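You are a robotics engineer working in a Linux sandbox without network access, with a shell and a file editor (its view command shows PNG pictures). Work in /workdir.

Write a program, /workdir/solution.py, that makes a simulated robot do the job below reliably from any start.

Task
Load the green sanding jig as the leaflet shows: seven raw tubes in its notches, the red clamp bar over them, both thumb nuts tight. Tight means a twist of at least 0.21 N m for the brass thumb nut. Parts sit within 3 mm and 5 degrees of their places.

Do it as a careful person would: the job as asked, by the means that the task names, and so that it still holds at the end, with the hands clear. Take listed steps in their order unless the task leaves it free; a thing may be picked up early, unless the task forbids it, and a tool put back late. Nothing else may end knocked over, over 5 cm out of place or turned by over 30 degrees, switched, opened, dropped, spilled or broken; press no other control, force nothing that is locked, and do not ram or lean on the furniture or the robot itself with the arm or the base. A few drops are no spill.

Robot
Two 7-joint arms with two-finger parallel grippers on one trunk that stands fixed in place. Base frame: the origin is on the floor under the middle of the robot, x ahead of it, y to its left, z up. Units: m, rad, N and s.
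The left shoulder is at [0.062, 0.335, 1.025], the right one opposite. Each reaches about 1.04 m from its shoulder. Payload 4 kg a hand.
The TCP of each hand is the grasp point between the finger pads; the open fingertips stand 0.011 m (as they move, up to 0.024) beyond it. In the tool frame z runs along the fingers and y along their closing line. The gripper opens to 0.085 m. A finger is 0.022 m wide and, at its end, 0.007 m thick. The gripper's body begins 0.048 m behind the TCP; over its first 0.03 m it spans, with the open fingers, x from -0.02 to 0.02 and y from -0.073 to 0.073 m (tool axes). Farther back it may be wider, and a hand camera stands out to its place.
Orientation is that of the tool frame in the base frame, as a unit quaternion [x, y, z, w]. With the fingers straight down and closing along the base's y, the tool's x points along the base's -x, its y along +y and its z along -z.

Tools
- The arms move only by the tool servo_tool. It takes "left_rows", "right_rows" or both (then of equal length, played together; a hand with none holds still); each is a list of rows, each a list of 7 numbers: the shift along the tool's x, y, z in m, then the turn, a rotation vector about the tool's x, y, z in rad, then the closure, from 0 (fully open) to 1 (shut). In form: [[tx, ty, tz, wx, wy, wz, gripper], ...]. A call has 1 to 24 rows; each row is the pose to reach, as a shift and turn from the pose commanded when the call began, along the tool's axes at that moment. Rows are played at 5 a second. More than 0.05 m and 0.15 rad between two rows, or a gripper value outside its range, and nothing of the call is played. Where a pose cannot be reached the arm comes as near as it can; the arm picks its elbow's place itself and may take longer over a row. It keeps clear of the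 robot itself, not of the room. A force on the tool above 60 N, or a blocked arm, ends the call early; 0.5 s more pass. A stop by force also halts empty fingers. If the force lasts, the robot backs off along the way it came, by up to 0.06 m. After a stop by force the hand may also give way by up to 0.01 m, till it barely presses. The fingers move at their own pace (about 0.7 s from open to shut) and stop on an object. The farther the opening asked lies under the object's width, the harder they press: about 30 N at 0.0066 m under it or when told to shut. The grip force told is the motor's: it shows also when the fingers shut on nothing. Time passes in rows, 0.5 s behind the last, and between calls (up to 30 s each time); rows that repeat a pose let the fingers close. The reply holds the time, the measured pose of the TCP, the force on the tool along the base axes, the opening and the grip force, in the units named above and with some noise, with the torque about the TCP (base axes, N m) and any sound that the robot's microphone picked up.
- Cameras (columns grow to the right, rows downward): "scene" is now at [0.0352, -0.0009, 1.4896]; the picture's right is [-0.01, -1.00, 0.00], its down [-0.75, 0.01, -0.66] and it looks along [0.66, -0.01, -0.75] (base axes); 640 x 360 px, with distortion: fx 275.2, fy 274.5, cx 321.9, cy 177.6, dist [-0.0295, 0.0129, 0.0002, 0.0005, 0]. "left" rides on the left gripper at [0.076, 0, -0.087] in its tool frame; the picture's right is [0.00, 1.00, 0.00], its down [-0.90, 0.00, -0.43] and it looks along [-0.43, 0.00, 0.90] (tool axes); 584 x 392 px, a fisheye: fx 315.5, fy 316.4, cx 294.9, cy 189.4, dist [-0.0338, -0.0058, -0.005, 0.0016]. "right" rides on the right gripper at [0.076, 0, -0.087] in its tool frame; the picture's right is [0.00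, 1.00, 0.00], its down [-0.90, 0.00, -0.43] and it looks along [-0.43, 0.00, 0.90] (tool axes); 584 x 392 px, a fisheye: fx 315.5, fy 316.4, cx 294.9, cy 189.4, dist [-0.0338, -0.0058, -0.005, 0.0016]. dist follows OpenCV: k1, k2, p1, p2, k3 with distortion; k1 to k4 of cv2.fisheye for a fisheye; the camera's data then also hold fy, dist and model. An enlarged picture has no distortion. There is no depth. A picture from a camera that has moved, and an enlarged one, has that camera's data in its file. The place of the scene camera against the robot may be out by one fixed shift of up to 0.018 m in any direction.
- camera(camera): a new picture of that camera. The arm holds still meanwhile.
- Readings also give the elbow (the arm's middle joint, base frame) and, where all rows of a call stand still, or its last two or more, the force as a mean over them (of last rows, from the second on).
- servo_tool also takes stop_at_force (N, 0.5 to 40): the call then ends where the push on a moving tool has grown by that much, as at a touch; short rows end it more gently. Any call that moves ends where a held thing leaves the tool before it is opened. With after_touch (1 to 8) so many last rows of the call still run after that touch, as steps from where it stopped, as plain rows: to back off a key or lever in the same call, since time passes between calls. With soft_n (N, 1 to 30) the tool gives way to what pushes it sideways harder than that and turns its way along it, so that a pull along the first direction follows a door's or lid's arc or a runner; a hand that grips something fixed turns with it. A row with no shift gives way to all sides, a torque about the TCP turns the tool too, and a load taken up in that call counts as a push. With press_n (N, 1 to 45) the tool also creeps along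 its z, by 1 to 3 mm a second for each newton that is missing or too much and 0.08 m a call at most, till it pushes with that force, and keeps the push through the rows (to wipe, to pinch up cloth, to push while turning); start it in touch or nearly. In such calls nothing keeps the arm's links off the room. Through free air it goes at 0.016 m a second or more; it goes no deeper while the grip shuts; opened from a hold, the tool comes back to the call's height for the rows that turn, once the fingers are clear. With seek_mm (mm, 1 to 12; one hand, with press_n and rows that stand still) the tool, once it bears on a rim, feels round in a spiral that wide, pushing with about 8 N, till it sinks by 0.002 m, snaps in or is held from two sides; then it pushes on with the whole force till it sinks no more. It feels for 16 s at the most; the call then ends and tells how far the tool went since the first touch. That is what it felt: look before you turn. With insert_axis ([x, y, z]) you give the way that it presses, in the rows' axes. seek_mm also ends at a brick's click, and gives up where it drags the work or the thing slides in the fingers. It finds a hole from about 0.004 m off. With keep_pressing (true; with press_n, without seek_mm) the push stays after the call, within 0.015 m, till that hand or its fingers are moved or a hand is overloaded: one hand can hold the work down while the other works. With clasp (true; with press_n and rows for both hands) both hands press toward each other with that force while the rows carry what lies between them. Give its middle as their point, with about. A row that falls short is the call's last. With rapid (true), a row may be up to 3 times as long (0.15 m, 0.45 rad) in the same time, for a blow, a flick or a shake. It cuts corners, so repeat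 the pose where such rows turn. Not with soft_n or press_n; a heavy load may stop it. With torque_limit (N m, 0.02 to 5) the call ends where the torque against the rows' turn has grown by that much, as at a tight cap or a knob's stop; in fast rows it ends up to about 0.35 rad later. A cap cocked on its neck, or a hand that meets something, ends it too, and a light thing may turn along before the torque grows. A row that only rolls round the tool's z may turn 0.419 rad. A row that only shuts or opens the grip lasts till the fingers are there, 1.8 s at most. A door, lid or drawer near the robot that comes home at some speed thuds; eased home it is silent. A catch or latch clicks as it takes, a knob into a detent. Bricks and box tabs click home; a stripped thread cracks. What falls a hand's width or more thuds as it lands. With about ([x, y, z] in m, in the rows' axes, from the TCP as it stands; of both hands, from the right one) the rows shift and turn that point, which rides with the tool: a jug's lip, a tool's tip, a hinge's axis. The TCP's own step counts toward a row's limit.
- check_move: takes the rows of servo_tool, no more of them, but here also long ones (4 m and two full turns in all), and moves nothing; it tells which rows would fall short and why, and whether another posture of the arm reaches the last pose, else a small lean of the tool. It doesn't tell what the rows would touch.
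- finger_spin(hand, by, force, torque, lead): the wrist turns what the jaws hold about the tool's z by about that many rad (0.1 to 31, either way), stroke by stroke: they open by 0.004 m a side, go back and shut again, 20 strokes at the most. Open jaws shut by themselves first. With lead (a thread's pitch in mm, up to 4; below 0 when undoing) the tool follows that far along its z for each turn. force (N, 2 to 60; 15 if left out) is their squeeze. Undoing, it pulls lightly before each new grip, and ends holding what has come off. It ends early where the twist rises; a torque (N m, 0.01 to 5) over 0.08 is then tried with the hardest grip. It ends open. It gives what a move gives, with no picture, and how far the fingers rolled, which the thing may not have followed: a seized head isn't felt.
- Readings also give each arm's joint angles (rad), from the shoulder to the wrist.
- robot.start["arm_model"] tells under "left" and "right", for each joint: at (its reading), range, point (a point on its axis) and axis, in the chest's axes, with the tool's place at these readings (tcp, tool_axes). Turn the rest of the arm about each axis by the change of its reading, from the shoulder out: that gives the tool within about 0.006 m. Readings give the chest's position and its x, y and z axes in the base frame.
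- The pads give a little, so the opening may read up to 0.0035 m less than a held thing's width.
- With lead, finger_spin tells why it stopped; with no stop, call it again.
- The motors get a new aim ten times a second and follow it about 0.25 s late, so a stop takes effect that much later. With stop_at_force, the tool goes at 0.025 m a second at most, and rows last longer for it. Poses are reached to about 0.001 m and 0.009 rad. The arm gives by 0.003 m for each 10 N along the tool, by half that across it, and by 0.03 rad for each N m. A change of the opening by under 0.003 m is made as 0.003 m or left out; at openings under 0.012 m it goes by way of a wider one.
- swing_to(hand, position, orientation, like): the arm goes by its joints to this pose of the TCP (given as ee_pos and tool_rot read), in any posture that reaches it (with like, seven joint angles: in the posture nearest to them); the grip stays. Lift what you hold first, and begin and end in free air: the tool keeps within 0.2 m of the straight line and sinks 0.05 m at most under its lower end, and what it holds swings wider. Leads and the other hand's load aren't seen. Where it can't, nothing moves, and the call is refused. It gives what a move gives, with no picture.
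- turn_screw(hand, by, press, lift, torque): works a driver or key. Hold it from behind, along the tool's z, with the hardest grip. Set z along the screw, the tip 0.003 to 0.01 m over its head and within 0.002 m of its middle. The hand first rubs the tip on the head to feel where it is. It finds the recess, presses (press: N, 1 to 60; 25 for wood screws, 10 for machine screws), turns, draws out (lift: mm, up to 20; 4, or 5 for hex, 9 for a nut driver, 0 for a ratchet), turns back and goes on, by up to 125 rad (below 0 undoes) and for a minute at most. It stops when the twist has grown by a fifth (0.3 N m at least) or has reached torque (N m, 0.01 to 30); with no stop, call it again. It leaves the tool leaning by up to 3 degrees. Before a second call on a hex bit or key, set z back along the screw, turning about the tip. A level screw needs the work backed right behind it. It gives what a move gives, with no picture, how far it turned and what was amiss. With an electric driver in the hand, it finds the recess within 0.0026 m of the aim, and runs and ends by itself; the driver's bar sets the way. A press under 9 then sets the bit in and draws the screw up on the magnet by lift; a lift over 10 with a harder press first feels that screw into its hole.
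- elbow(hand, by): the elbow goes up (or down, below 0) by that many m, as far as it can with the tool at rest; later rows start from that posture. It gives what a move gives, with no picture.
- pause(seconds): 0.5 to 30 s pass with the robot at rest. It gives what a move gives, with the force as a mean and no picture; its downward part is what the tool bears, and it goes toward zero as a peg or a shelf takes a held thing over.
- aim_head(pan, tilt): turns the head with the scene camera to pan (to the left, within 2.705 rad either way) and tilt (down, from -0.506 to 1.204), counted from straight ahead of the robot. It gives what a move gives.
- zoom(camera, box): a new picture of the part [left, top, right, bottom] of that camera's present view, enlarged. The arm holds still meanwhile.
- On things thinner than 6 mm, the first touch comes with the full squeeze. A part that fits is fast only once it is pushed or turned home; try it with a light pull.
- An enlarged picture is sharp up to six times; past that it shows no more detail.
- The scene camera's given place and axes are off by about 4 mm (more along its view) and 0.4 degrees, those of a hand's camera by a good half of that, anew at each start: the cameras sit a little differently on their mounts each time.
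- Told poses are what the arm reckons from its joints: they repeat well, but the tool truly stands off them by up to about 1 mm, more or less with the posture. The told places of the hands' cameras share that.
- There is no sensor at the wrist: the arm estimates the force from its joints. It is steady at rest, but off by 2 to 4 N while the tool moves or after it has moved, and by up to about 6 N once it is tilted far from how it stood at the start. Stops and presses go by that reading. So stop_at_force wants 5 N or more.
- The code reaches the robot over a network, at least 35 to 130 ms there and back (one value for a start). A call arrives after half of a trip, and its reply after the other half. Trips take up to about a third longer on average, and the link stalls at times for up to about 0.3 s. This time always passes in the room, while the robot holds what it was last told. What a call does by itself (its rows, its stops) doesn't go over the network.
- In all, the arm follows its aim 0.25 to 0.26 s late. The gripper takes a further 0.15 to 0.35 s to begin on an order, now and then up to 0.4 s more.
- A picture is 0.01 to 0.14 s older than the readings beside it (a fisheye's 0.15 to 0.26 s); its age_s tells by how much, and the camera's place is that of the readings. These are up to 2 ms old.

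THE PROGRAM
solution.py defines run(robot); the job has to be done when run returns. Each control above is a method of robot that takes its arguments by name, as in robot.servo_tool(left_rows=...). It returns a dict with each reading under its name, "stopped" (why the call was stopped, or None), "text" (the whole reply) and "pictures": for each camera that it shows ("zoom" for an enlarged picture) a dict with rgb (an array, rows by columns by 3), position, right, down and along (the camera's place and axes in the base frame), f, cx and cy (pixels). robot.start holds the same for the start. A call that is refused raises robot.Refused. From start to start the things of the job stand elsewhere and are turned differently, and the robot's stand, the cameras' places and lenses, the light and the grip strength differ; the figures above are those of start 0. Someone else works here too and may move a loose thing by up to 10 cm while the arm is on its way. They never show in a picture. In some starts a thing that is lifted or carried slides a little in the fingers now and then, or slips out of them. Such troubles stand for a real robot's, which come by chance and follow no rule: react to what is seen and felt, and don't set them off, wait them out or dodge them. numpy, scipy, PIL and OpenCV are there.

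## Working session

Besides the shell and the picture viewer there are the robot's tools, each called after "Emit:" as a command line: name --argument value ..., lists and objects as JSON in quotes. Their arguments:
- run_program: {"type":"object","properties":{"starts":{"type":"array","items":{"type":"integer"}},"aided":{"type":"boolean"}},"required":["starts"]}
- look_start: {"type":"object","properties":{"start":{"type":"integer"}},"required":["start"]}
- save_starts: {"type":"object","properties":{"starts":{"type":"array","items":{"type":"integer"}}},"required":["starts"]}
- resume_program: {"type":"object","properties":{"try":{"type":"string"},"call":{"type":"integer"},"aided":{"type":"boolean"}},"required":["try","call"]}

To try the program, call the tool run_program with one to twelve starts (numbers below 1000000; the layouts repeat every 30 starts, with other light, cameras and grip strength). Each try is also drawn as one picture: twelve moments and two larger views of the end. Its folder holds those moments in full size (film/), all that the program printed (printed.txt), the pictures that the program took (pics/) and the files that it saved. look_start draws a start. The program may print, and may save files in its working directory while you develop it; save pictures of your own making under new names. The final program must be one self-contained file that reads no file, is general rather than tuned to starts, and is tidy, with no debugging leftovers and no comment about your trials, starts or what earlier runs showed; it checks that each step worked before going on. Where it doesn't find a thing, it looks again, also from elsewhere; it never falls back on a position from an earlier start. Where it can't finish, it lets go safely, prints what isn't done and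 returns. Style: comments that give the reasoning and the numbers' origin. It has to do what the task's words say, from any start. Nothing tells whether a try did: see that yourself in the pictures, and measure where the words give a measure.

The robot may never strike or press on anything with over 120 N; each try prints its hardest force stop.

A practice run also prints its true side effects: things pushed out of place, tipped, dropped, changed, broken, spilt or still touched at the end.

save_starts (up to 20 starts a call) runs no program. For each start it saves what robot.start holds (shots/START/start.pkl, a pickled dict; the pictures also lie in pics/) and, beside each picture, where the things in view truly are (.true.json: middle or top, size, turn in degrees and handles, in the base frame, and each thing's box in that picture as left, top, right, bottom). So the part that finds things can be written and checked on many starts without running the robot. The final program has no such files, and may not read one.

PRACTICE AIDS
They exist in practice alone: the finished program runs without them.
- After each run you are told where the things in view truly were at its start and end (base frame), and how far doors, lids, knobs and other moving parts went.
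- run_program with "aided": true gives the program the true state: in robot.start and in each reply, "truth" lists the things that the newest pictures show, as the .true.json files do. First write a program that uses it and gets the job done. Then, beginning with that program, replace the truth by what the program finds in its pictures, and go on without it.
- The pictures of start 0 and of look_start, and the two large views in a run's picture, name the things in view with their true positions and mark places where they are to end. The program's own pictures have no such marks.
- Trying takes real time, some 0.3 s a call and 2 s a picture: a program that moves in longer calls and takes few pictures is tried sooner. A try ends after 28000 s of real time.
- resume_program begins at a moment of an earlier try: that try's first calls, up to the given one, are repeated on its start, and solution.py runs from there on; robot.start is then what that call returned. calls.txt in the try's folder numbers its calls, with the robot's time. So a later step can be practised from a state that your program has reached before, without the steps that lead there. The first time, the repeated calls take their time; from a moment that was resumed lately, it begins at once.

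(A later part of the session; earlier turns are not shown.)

View /workdir/runs/056_start473/body.png

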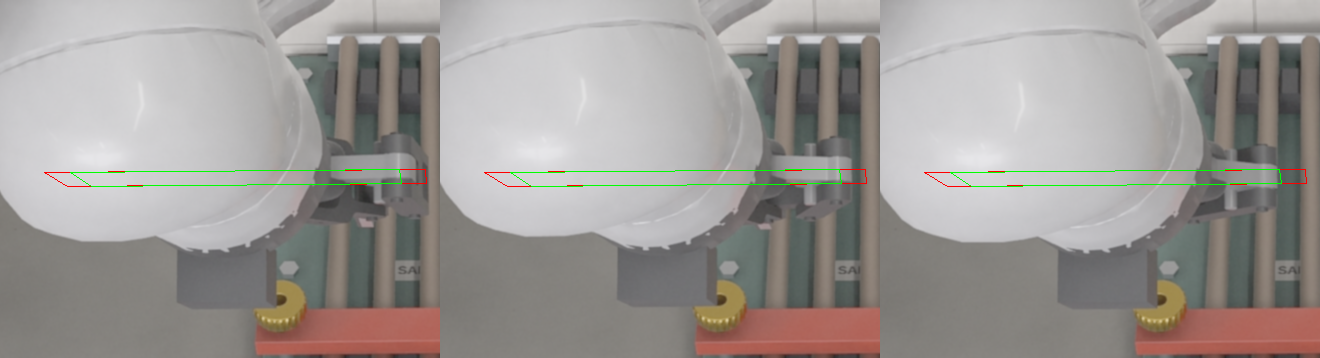

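```bash
cd /workdir && ls && cat mk.sh && cat mkres2.py && wc -l src/*
```

```text
__pycache__
base.py
base2.py
dev.py
lg.sh
mk.sh
mkres.py
mkres2.py
mont.py
ok.py
old
pics
runs
shots
sm.sh
solution.py
src
start0
t1.py
t10.py
t11.py
t12.py
t13.py
t14.py
t15.py
t16.py
t17.py
t18.py
t2.py
t20.py
t21.py
t22.py
t23.py
t24.py
t25.py
t26.py
t27.py
t28.py
t29.py
t3.py
t30.py
t31.py
t32.py
t4.py
t5.py
t6.py
t7.py
t8.py
t9.py
t_ba.py
t_kin.py
tmp
vis.py
#!/bin/bash
cd /workdir; cat src/[a-k]_*.py "$@" > solution.py; python3 -m py_compile solution.py && wc -l solution.py
"""solution.py for resume_program without stored calibration: mkres2.py START [body.py ...]"""
import sys,pickle,glob
s=int(sys.argv[1])%30
st=pickle.load(open(f'shots/{s}/start.pkl','rb'))
code=''.join(open(f).read() for f in sorted(glob.glob('src/[a-k]_*.py')))+f'''
_run = run
def run(robot):
    start=dict(robot.pause(seconds=0.5))
    start['arm_model']={st['arm_model']!r}
    start['pictures']={{n:robot.camera(camera=n)['pictures'][n] for n in ('left','right','scene')}}
    robot.start=start
    (go if 'go' in globals() else _run)(robot)
'''+open('src/z_debug.py').read()+''.join(open(f).read() for f in sys.argv[2:])
open('solution.py','w').write(code)
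   59 src/a_head.py
  266 src/b_cam.py
  223 src/c_arm.py
  255 src/d_things.py
   93 src/e_room.py
  218 src/f_plan.py
  371 src/g_job.py
   64 src/t_collect.py
   26 src/t_geo.py
  128 src/z_debug.py
 1703 total
```

```bash
cd /workdir && cat src/a_head.py src/b_cam.py src/c_arm.py
```

```text
"""Load the sanding jig: seven tubes into the notches, the clamp bar over them, both nuts tight.

The jig is bolted to its bench, so all geometry is kept in the jig's frame: the origin lies on
the bench under the middle of the plate, x runs along the notches away from the robot, y to the
left and z up. Each camera is first calibrated on the jig. Then every go starts from a fresh look
of the head at the whole bench, measures one thing closely with a hand's camera, and plans a grip
and a route against a box model of the room. A thing that leaves the fingers too little room is
first drawn free or laid aside. Whatever goes wrong ends in setting down what is held and looking
again. Lengths are in m and angles in rad.
"""
import contextlib
import functools
import heapq
import itertools

import cv2
import numpy as np
from scipy.spatial.transform import Rotation

BENCH_Z = 0.740                  # height of the bench top; the calibration takes up any rest
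UP = np.array([0.0, 0.0, 1.0])
ACROSS = np.linspace(-1, 1, 9)


class Trouble(Exception):
    """The job cannot be finished."""


class Setback(Exception):
    """A step went wrong; it is worth a new look and another go."""


def turn_z(angle):
    c, s = np.cos(angle), np.sin(angle)
    return np.array([[c, -s, 0.0], [s, c, 0.0], [0.0, 0.0, 1.0]])


def turn_y(angle):
    c, s = np.cos(angle), np.sin(angle)
    return np.array([[c, 0.0, s], [0.0, 1.0, 0.0], [-s, 0.0, c]])


def wrap(angle, period=2 * np.pi):
    return (angle + period / 2) % period - period / 2


def block(x, y, z):
    """All points with these coordinates; for three ranges, the corners of a box."""
    return np.array(list(itertools.product(x, y, z)), float)


def ring(radius, count):
    angles = (np.arange(count) + 0.5) * 2 * np.pi / count
    return radius * np.c_[np.cos(angles), np.sin(angles), np.zeros(count)]


def grid(x, y, z, step):
    """A level raster of points; rows go with x and columns with y."""
    return np.stack(np.meshgrid(np.arange(*x, step), np.arange(*y, step), [z], indexing='ij'), -1)[:, :, 0]


# ------------------------------------------------------------------------------------ cameras
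# A hand's camera in the tool frame, from the robot's data: place, and right, down and along.
LENS = np.array([0.076, 0.0, -0.087])
LENS_AXES = np.array([[0.0, 1.0, 0.0], [-0.9027, 0.0, -0.4303], [-0.4303, 0.0, 0.9027]])


class Camera:
    """One camera with its own mounting error and its own idea of where the jig stands."""

    def __init__(self, robot, name, raw, jig, arm=None):
        self.robot, self.name, self.raw, self.arm = robot, name, raw, arm
        # x, y and turn of the jig in the base frame; shift and turn of the true camera in its own axes
        self.setting = np.r_[jig, np.zeros(6)]
        self.grey = None         # the tint of the bare bench, which is this camera's colour cast

    @property
    def jig(self):
        return self.setting[:3]

    def told(self, picture):
        """Place and axes (base frame) that the robot reckons for a picture."""
        axes = np.array([picture['right'], picture['down'], picture['along']])
        if self.arm is None:
            return np.array(picture['position']), axes
        # A hand camera's place is taken from the TCP reading, which the moves go by too.
        return self.arm.told_position + LENS @ LENS_AXES.T @ axes, axes

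    def place(self, told, setting=None):
        """The true place and axes, in the jig's frame, for a told place and axes."""
        position, axes = told
        setting = self.setting if setting is None else setting
        position = position + setting[3:6] @ axes - [setting[0], setting[1], BENCH_Z]
        return position @ turn_z(setting[2]), cv2.Rodrigues(setting[6:])[0] @ axes @ turn_z(setting[2])

    def look(self, points):
        """An enlarged picture of the part of the view that holds these points."""
        if self.arm is None:
            told = self.told(self.raw)
        else:
            tool = self.arm.told_rotation
            told = self.arm.told_position + tool.apply(LENS), tool.apply(LENS_AXES)
        position, axes = self.place(told)
        local = (np.asarray(points) - position) @ axes.T
        slope = local[:, :2] / local[:, 2:]
        if self.arm is not None:
            slope[:, 1] = np.minimum(slope[:, 1], 0.15)        # lower down it only sees the fingers
            size = np.linalg.norm(slope, axis=1, keepdims=True) + 1e-9
            slope *= np.arctan(size) / size                    # a fisheye's pixels go with the angle
        pixels = slope * self.raw['f'] + [self.raw['cx'], self.raw['cy']]
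        whole = np.array(self.raw['rgb'].shape[1::-1])
        half = np.clip(np.ptp(pixels, axis=0) / 2 + 8, whole / 12, whole / 2)      # sharp up to six times
        middle = np.clip((pixels.max(0) + pixels.min(0)) / 2, half, whole - half)
        box = [int(v) for v in np.r_[middle - half, middle + half]]
        picture = self.robot.zoom(camera=self.name, box=box)['pictures']['zoom']
        return View(self, self.told(picture), picture['rgb'], picture['f'], [picture['cx'], picture['cy']])


class View:
    """An enlarged picture, which is a plain pinhole image."""

    def __init__(self, camera, told, rgb, f, centre):
        self.camera, self.told, self.f, self.centre = camera, told, f, np.array(centre)
        self.log = np.log(cv2.GaussianBlur(np.float32(rgb), (0, 0), 0.8) + 4)
        self.tint = self.log[..., :2] - self.log[..., 1:]      # log R/G and log G/B: the same in light and shade
        # The fingers fill a hand camera's picture from 0.09 rad below its axis on.
        self.last_row = rgb.shape[0] - 1 if camera.arm is None else min(rgb.shape[0] - 1, centre[1] + 0.09 * f)
        self.maps = {}

    @property
    def eye(self):
        return self.camera.place(self.told)[0]

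    def project(self, points, setting=None):
        position, axes = self.camera.place(self.told, setting)
        local = (points - position) @ axes.T
        return local[..., :2] / local[..., 2:] * self.f + self.centre

    def pick(self, image, pixels):
        """The image's values at these pixels; NaN where the picture shows nothing of use."""
        flat = np.float32(pixels).reshape(len(pixels), -1, 2)
        values = cv2.remap(image, flat, None, cv2.INTER_LINEAR, borderValue=(np.nan,) * 3)
        values[flat[..., 1] > self.last_row] = np.nan
        return values.reshape(pixels.shape[:-1] + image.shape[2:])

    def sample(self, stuff, points):
        """How much the picture looks like the stuff at these points."""
        return self.pick(self.likeness(stuff), self.project(points))

    def likeness(self, stuff):
        if stuff not in self.maps:
            self.maps[stuff] = np.float32(likeness(self, stuff))
        return self.maps[stuff]


def likeness(view, stuff):
    """A map from 0 to 1 of where a view shows some stuff. Tints count from the bench's grey, and
    each ramp runs from the nearest other tint in the room to that of the stuff."""
    if stuff == 'not green':
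        return 1 - view.likeness('green')
    grey = view.camera.grey if view.camera.grey is not None else np.median(view.tint, axis=(0, 1))
    a, b = np.moveaxis(view.tint - grey, -1, 0)

    def ramp(value, none, full):
        return np.clip((value - none) / (full - none), 0, 1)

    if stuff == 'green':
        return ramp(a, 0, -0.35)
    if stuff == 'red':
        return ramp(a - b, 0.1, 0.8) * ramp(a, 0.1, 0.3)
    if stuff == 'brass':
        return ramp(b - a, 0.1, 0.7) * ramp(b, 0.2, 0.5)
    if stuff == 'wood':          # tubes hide much of the cradle, so they count half
        return np.maximum(ramp(b, 0.12, 0.24) * ramp(b - a, 0.6, 0.4) * ramp(a, 0.6, 0.4), view.likeness('brown') / 2)
    # Raw steel is a faint brown: warmer than the bench, less yellow than wood and less red than
    # the bar. A highlight washes the tint out as much as it brightens.
    shine = np.clip(np.exp(view.log[..., 1] - np.median(view.log[..., 1])), 1, 2)
    brown = np.minimum.reduce([ramp((a + 0.4 * b) * shine, 0.04, 0.16), ramp(b - 0.3 * a, 0.2, 0.09), ramp(a, 0.45, 0.25)])
    # Where wood or red borders on grey the blend looks brown too, but only in a thin line.
    return cv2.morphologyEx(cv2.medianBlur(np.float32(brown), 3), cv2.MORPH_OPEN, np.ones((3, 3)))


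# ------------------------------------------------------------------------- fitting to pictures
EDGE_NOISE = 0.0015              # scatter of one edge point, reflections included
EDGE_BIAS = 0.002                # how much too fat or thin blur and ramps can make a whole outline


class Outline:
    """Marks along the silhouette of a convex body, which a view should show as the edge of some
    stuff. A placing (a Setting or a Thing) says where the body's points lie and are seen."""

    def __init__(self, view, stuff, corners, placing, spacing, only_along=None):
        self.view, self.image = view, view.likeness(stuff)
        self.bias = 0.0          # how far outside the true edge the stuff seems to end
        pixels = np.float32(placing.project(view, corners))
        corners = corners[cv2.convexHull(pixels, clockwise=False, returnPoints=False)[:, 0]]
        points, ways = [], []
        for a, b in zip(corners, np.roll(corners, -1, axis=0)):
            length = np.linalg.norm(b - a)
            if only_along is None or abs((b - a) @ only_along) > length / 2:
                count = int(length / spacing) + 1
                points += [a + (b - a) * (i + 0.5) / count for i in range(count)]
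                ways += [(b - a) / length] * count
        self.points, self.ways = np.array(points), np.array(ways)

    def search(self, placing, reach):
        """Find, across the line at each mark and within reach, where the stuff ends most sharply."""
        pixels = placing.project(self.view, self.points)
        along = placing.project(self.view, self.points + 1e-4 * self.ways) - pixels
        along /= np.linalg.norm(along, axis=1, keepdims=True)
        self.outward = along[:, ::-1] * [1, -1]
        self.scale = np.linalg.norm(placing.world(self.points) - self.view.eye, axis=1).mean() / self.view.f
        pixels = pixels + self.bias / self.scale * self.outward
        soft = max(1.2, 0.0004 / self.scale)                   # pixels: just above the lens blur
        half, span = int(5 * soft), int(2 * reach / self.scale) + 1        # both in half pixels
        across = np.arange(-span - half, span + half + 1) / 2
        spots = (pixels[:, None, None] + across[:, None, None] * self.outward[:, None, None]
                 + np.array([-1.2, 0, 1.2])[:, None] * soft * along[:, None, None])
        profile = self.view.pick(self.image, spots).mean(2)
        offsets = np.arange(-half, half + 1) / 2
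        kernel = -offsets * np.exp(-0.5 * (offsets / soft) ** 2)
        fall = np.lib.stride_tricks.sliding_window_view(profile, len(kernel), axis=1) @ (kernel / kernel[:half].sum())
        self.seen = np.isfinite(fall[:, span])
        fall = np.nan_to_num(fall)
        best = fall.argmax(1)
        inner = np.clip(best, 1, 2 * span - 1)
        left, peak, right = (fall[np.arange(len(fall)), inner + k] for k in (-1, 0, 1))
        shift = (inner - span + np.clip(0.5 * (left - right) / (left - 2 * peak + right - 1e-9), -1, 1)) / 2
        self.edge = pixels + shift[:, None] * self.outward
        # A fall of under 0.12 is grain; from 0.32 on it is a clear edge.
        self.strength = np.where(self.seen & (best == inner), np.clip(peak / 0.2 - 0.6, 0, 1), 0)

    def misses(self, placing):
        return ((placing.project(self.view, self.points) - self.edge) * self.outward).sum(1) * self.scale

    def hits(self, placing):
        """How many marks lie on an edge."""
        return (self.strength * (np.abs(self.misses(placing) + self.bias) < EDGE_BIAS)).sum()


def fit(outlines, placing, guess, spread, reaches):
    """Shift the values till placing(values) puts the outlines on the pictures' edges, searching
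    ever closer. spread is how far each value may plausibly lie from its guess."""
    values, spread = np.array(guess, float), np.array(spread, float)
    # Each outline gets an unknown for its bias, or that would be mistaken for distance.
    swell = np.repeat(np.eye(len(outlines)), [len(outline.points) for outline in outlines], axis=0) * EDGE_BIAS

    def misses(values):
        return np.concatenate([outline.misses(placing(values)) for outline in outlines])

    for reach in reaches:
        for outline in outlines:
            outline.search(placing(values), reach)
        strength = np.concatenate([outline.strength for outline in outlines])
        miss = misses(values)
        slopes = np.c_[np.stack([misses(values + nudge) - miss for nudge in np.diag(spread) * 1e-3], 1) * 1e3, swell]
        pull = np.r_[(guess - values) / spread, np.zeros(len(outlines))]
        change = np.zeros_like(pull)
        for tolerance in (reach, reach / 2, reach / 4, reach / 4):         # stray edges lose their say
            weight = strength / (1 + ((miss + slopes @ change) / tolerance) ** 2) / EDGE_NOISE ** 2
            change = np.linalg.solve(slopes.T * weight @ slopes + np.eye(len(pull)), pull - slopes.T * weight @ miss)
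        values += change[:len(values)] * spread
        for outline, share in zip(outlines, change[len(values):]):
            outline.bias = np.clip(share, -1, 1) * EDGE_BIAS
    return values


# The jig's own marks, as measured on it: green plate, white label and four hexagon bolts.
PLATE = block((-0.158, 0.158), (-0.128, 0.128), (0, 0.010))
LABEL = block((-0.0487, -0.0313), (-0.0558, 0.0558), (0.0102,))
BOLTS = [np.vstack([ring(0.0062, 6) + [x, y, z] for z in (0.010, 0.0145)])
         for x in (-0.040, 0.136) for y in (-0.116, 0.116)]
# Spots on the bare plate; on the label, the bench and the combs next to them; on the bench alone.
GREEN_SPOTS = np.vstack([block((-0.051, -0.027), 0.05 * ACROSS, (0.010,)),
                         block(0.14 * ACROSS, (-0.124, -0.105, 0.105, 0.124), (0.010,)),
                         block((-0.07, 0.0, 0.04, 0.085), 0.09 * ACROSS, (0.010,))])
PLAIN_SPOTS = np.vstack([block((-0.044, -0.039, -0.034), 0.05 * ACROSS, (0.010,)),
                         block(0.14 * ACROSS, (-0.145, -0.133, 0.133, 0.145), (0.005,)),
                         block((-0.116, -0.102, 0.102, 0.116), 0.09 * ACROSS, (0.022,))])
GREY_SPOTS = np.vstack([block(0.14 * ACROSS, (-0.135, 0.135, 0.145), (0,)), block((-0.19, -0.175), 0.2 * ACROSS, (0,))])


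def spot_jig(camera, views, reach, step, turns=(0,)):
    """Move the camera's idea of the jig to where green and plain spots fit the views best.
    Returns their contrast there, which is about 0.7 for a jig in plain sight."""
    shifts = grid((-reach, reach), (-reach, reach), 0, step).reshape(-1, 1, 3)

    def greenness(spots):
        values = np.hstack([view.sample('green', spots + shifts) for view in views])
        return np.nansum(values, 1) / (np.isfinite(values).sum(1) + 10)    # few spots in view prove little

    contrast = np.array([greenness(GREEN_SPOTS @ turn_z(turn).T) - greenness(PLAIN_SPOTS @ turn_z(turn).T)
                         for turn in turns])
    turn, shift = np.unravel_index(contrast.argmax(), contrast.shape)
    camera.setting[:3] += np.r_[(turn_z(camera.jig[2]) @ shifts[shift, 0])[:2], turns[turn]]
    return contrast.max()


class Setting:
    """The jig as a camera with this setting would see it."""

    def __init__(self, values):
        self.values = values

    def world(self, points):
        return points

    def project(self, view, points):
        return view.project(points, self.values)


def calibrate(camera, views):
    """Fit the jig's place and the camera's mounting error to the jig's marks, and take the colour
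    cast. Returns the share of the marks' outlines that lie on an edge."""
    # The robot's data give a hand camera's place to a few mm, the head's to 18 mm, and axes to 0.4 degrees.
    spread = [0.05, 0.05, 0.05] + [0.004 if camera.arm else 0.012] * 3 + [0.006] * 3
    rough = Setting(camera.setting)
    marks = [Outline(view, 'not green', mark, rough, 0.005) for view in views for mark in BOLTS + [LABEL]]
    # Only the plate's long sides are clean: the end stops stand on its short ones.
    sides = [Outline(view, 'green', PLATE, rough, 0.012, only_along=[1, 0, 0]) for view in views]
    camera.setting = fit(marks + sides, Setting, camera.setting, spread, (0.006, 0.004, 0.003, 0.002, 0.0015))
    camera.grey = np.nanmedian(np.vstack([view.pick(view.tint, view.project(GREY_SPOTS)) for view in views]), axis=0)
    for view in views:
        view.maps.clear()
    return sum(mark.hits(Setting(camera.setting)) for mark in marks) / (sum(mark.seen.sum() for mark in marks) + 10)


# --------------------------------------------------------------------------------------- arms
# A hand's pose is [x, y, z, heading, tilt, roll]. With all three angles zero the fingers point
# down and close along y, and the hand's camera is on the far side. Heading turns that about the
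# vertical, tilt swings the fingers toward the camera's side and roll swings them to the left.
FINGERS_DOWN = Rotation.from_euler('x', np.pi)
FULL_GAP = 0.085
FINGERTIP = 0.024                # beyond the TCP, with the jaws nearly shut
WRIST_BACK = 0.3095              # wrist centre behind the TCP, from the arm's model
REACH = 0.712                    # shoulder to wrist with the elbow still bent; 0.735 is a straight arm
PARK = (0.39, 0.41, 0.97)        # base frame: off the bench, short of the shelf, out of the head's view
TOUCH = 6                        # N: the force reading is off by up to 4 N on the move


def attitude(poses):
    """The tool's rotation for a pose, or for rows of poses."""
    return Rotation.from_euler('ZXY', np.asarray(poses)[..., [3, 5, 4]] * [1, 1, -1]) * FINGERS_DOWN


def raised(pose, by):
    return pose + [0, 0, by, 0, 0, 0]


def above(pose, height):
    """The pose drawn back to this height in the plane between the fingers."""
    back = turn_z(pose[3]) @ [0, -np.tan(pose[5]), 1]
    return pose + np.r_[back * (height - pose[2]), 0, 0, 0]


def steps(start, goals, step):
    """Poses along straight legs, spaced well inside servo_tool's 0.05 m and 0.15 rad."""
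    path = []
    for goal in goals:
        change = goal - start
        count = int(max(np.linalg.norm(change[:3]) / step, np.abs(change[3:]).sum() / 0.11)) + 1
        path += [start + change * (i + 1) / count for i in range(count)]
        start = goal


class Arm:
    """An arm that moves in the jig's frame as its own camera has measured it, so that the errors
    of seeing and of reaching cancel."""

    def __init__(self, robot, side, jig):
        self.robot, self.side = robot, side
        self.sign = 1 if side == 'left' else -1
        self.eye = Camera(robot, side, robot.start['pictures'][side], jig, self)
        self.model = {key: np.array(value, float) for key, value in robot.start['arm_model'][side].items()}
        self.chest = np.array(robot.start['chest position'])
        self.closure = 0.0
        self.parked = True
        self.read(robot.start)

    def read(self, reply):
        self.told_position = np.array(reply[self.side + '_ee_pos'])
        self.told_rotation = Rotation.from_quat(reply[self.side + '_tool_rot'])
        self.joints = np.array(reply[self.side + '_joint angles'])
        self.gap = reply[self.side + '_finger_gap']
        self.upthrust = reply[self.side + '_force'][2]
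        self.twist = reply[self.side + '_moment'][2]
        self.aim = self.told_position, self.told_rotation
        return reply

    def to_base(self, poses):
        x, y, yaw = self.eye.jig
        poses = np.array(poses, float)
        poses[..., :3] = poses[..., :3] @ turn_z(yaw).T + [x, y, BENCH_Z]
        poses[..., 3] += yaw
        return poses

    def from_base(self, points):
        x, y, yaw = self.eye.jig
        return (np.asarray(points) - [x, y, BENCH_Z]) @ turn_z(yaw)

    @property
    def shoulder(self):
        return self.from_base(self.chest + self.model['point'][1])

    def bearing(self, point):
        """The heading at which the last joint is in the middle of its range."""
        out = point - self.shoulder
        return np.arctan2(out[1], out[0])

    @property
    def pose(self):
        """The measured pose. Its heading counts whole turns of the last joint, so that a
        straight leg to any ordinary heading unwinds the wrist instead of jamming it."""
        position = self.from_base(self.told_position)
        heading, roll, tilt = (self.told_rotation * FINGERS_DOWN.inv()).as_euler('ZXY')
        wound = self.bearing(position) + self.joints[6] * np.sign(self.model['axis'][6][2])
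        return np.r_[position, wound + wrap(heading - self.eye.jig[2] - wound), -tilt, roll]

    @property
    def park_pose(self):
        return np.r_[self.from_base(np.array(PARK) * [1, self.sign, 1]), 0, 0, 0]

    @property
    def gate(self):
        """Every way between the parking place and the bench leads through here, round the shelf."""
        return np.array([-0.24, 0.18 * self.sign, 0.18, 0, 0.1, 0])

    def viewing(self, target, heading, tilt, height):
        """The pose that shows the target in the middle of the part of the picture that the
        fingers leave free (0.25 rad above its axis), drawn toward the shoulder if too far."""
        pose = np.array([0, 0, 0, heading, tilt, 0.0])
        tool = attitude(pose)
        sight = tool.apply([0, -0.25, 1] @ LENS_AXES)
        pose[:3] = target + sight * height / sight[2] - tool.apply(LENS)
        out = pose[:3] - tool.apply([0, 0, WRIST_BACK]) - self.shoulder
        pose[:2] -= out[:2] * max(0, 1 - np.sqrt((REACH - 0.015) ** 2 - out[2] ** 2) / np.hypot(*out[:2]))
        return pose

    def forward(self, joints):
        """TCP, tool axes, joint places and joint axes (base frame) at these joint angles."""
        turn, shift, places, axes = np.eye(3), self.chest, [], []
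        for angle, point, axis in zip(joints - self.model['at'], self.model['point'], self.model['axis']):
            places.append(turn @ point + shift)
            axes.append(turn @ axis)
            turn = turn @ cv2.Rodrigues(axis * angle)[0]
            shift = places[-1] - turn @ point
        return turn @ self.model['tcp'] + shift, turn @ self.model['tool_axes'].T, np.array(places), np.array(axes)

    def foresee(self, joints, path):
        """Joint angles and joint places along a path. The servo takes the smallest joint
        change for each step, so a least-norm solution foretells where the elbow will go."""
        path = self.to_base(path)
        for goal, axes_wanted in zip(path, attitude(path).as_matrix()):
            for _ in range(2):
                tcp, tool, places, axes = self.forward(joints)
                jacobian = np.vstack([np.cross(axes, tcp - places).T, axes.T])
                miss = np.r_[goal[:3] - tcp, Rotation.from_matrix(axes_wanted @ tool.T).as_rotvec()]
                joints = joints + jacobian.T @ np.linalg.solve(jacobian @ jacobian.T + 1e-5 * np.eye(6), miss)
            yield joints, self.from_base(places)

    def posture(self, joints, start, goal):
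        return list(self.foresee(joints, steps(start, [goal], 0.02)))[-1][0]

    def park_joints(self):
        """The parked posture with the elbow straight above the line from shoulder to wrist."""
        upright = np.array([0, 0.1, 0, 1.9, 0, 1.1, 0])
        return self.posture(upright, np.r_[self.from_base(self.forward(upright)[0]), 0, 0, 0], self.park_pose)

    def gate_joints(self):
        return self.posture(self.park_joints, self.park_pose, self.gate)

    def overreach(self, poses):
        """How much farther than the arm is long the wrist would be from the shoulder."""
        wrist = np.asarray(poses)[..., :3] - attitude(poses).apply([0, 0, WRIST_BACK])
        return np.linalg.norm(wrist - self.shoulder, axis=-1) - REACH

    def can_follow(self, goals):
        """Whether, from the gate on, the joints stay in range and the forearm off the shelf."""
        low, high = self.model['range'].T
        for joints, places in self.foresee(self.gate_joints, steps(self.gate, goals, 0.03)):
            forearm = rod(places[3], places[5], 0.055)
            # Near 0 the sixth joint lines up its neighbours, and the wrist would flip over.
            if (joints < low + 0.1).any() or (joints > high - 0.1).any() or joints[5] < 0.3 or forearm.clearance(SHELF) < 0:
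                return False
        return True

    def play(self, rows, **options):
        """Play rows as they are; returns why the call was stopped, or None."""
        self.parked = False
        return self.read(self.robot.servo_tool(**{self.side + '_rows': np.asarray(rows).tolist()}, **options))['stopped']

    def move(self, *goals, gap=None, step=0.04, **options):
        """Go through the goals, a step in each row; returns why the arm stopped early, or None."""
        if gap is not None:
            self.closure = 1 - gap / FULL_GAP
        path = self.to_base(steps(self.pose, goals, step))
        path = np.vstack([path, path[-1], path[-1]])           # two more rows let the arm settle
        for part in np.array_split(path, len(path) // 20 + 1):
            origin, back = self.aim[0], self.aim[1].inv()
            rows = np.c_[back.apply(part[:, :3] - origin), (back * attitude(part)).as_rotvec(),
                         np.full(len(part), self.closure)]
            stopped = self.play(rows, **options)
            short = part[-1, :3] - self.told_position
            askew = (attitude(part[-1]) * self.told_rotation.inv()).as_rotvec()
            # Poses are reached to 1 mm and 0.009 rad; several times that is a failure.
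            if stopped or np.linalg.norm(short) > 0.006 or np.linalg.norm(askew) > 0.03:
                return stopped or 'the arm fell short'
            # Rows count from the commanded pose, which is not told. The reading scatters
            # round it by up to 1 mm and the goal drifts from it, so the two are blended.
            self.aim = self.told_position + 0.7 * short, Rotation.from_rotvec(0.7 * askew) * self.told_rotation
        return None

    def go(self, *goals, **options):
        """Move, and take it as a setback if the arm does not get there."""
        stopped = self.move(*goals, **options)
        if stopped:
            raise Setback(stopped.split(';')[0])

    def set_gap(self, gap):
        self.closure, aim = 1 - gap / FULL_GAP, self.aim
        if not self.play([[0, 0, 0, 0, 0, 0, self.closure]]):
            self.aim = aim

    def park(self):
        """Go to the parking place, and into the posture that all plans start from."""
        self.move(self.park_pose)
        if np.linalg.norm(self.forward(self.joints)[2] - self.forward(self.park_joints)[2], axis=1).max() > 0.04:
            goal = self.to_base(self.park_pose)
            self.read(self.robot.swing_to(hand=self.side, position=goal[:3].tolist(),
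                                          orientation=attitude(goal).as_quat().tolist(), like=self.park_joints.tolist()))
        self.parked = True

    def withdraw(self):
        """Set down whatever the hand holds, right where it is, rise clear of it and park."""
        if self.parked:
            return
        if self.closure == 1:
            if self.gap > 0.005:
                self.move(raised(self.pose, FINGERTIP - self.pose[2]), step=0.004, stop_at_force=TOUCH)
            self.set_gap(self.gap + 0.006)     # no wider, since there may be things beside it
        if self.pose[2] < 0.11:                # from there up, the fingertips clear a nut on its stud
            self.move(above(self.pose, 0.115), step=0.015)
        if self.move(self.gate) and self.move(self.gate):
            raise Trouble('the %s arm cannot get clear of the bench' % self.side)
        self.park()
```

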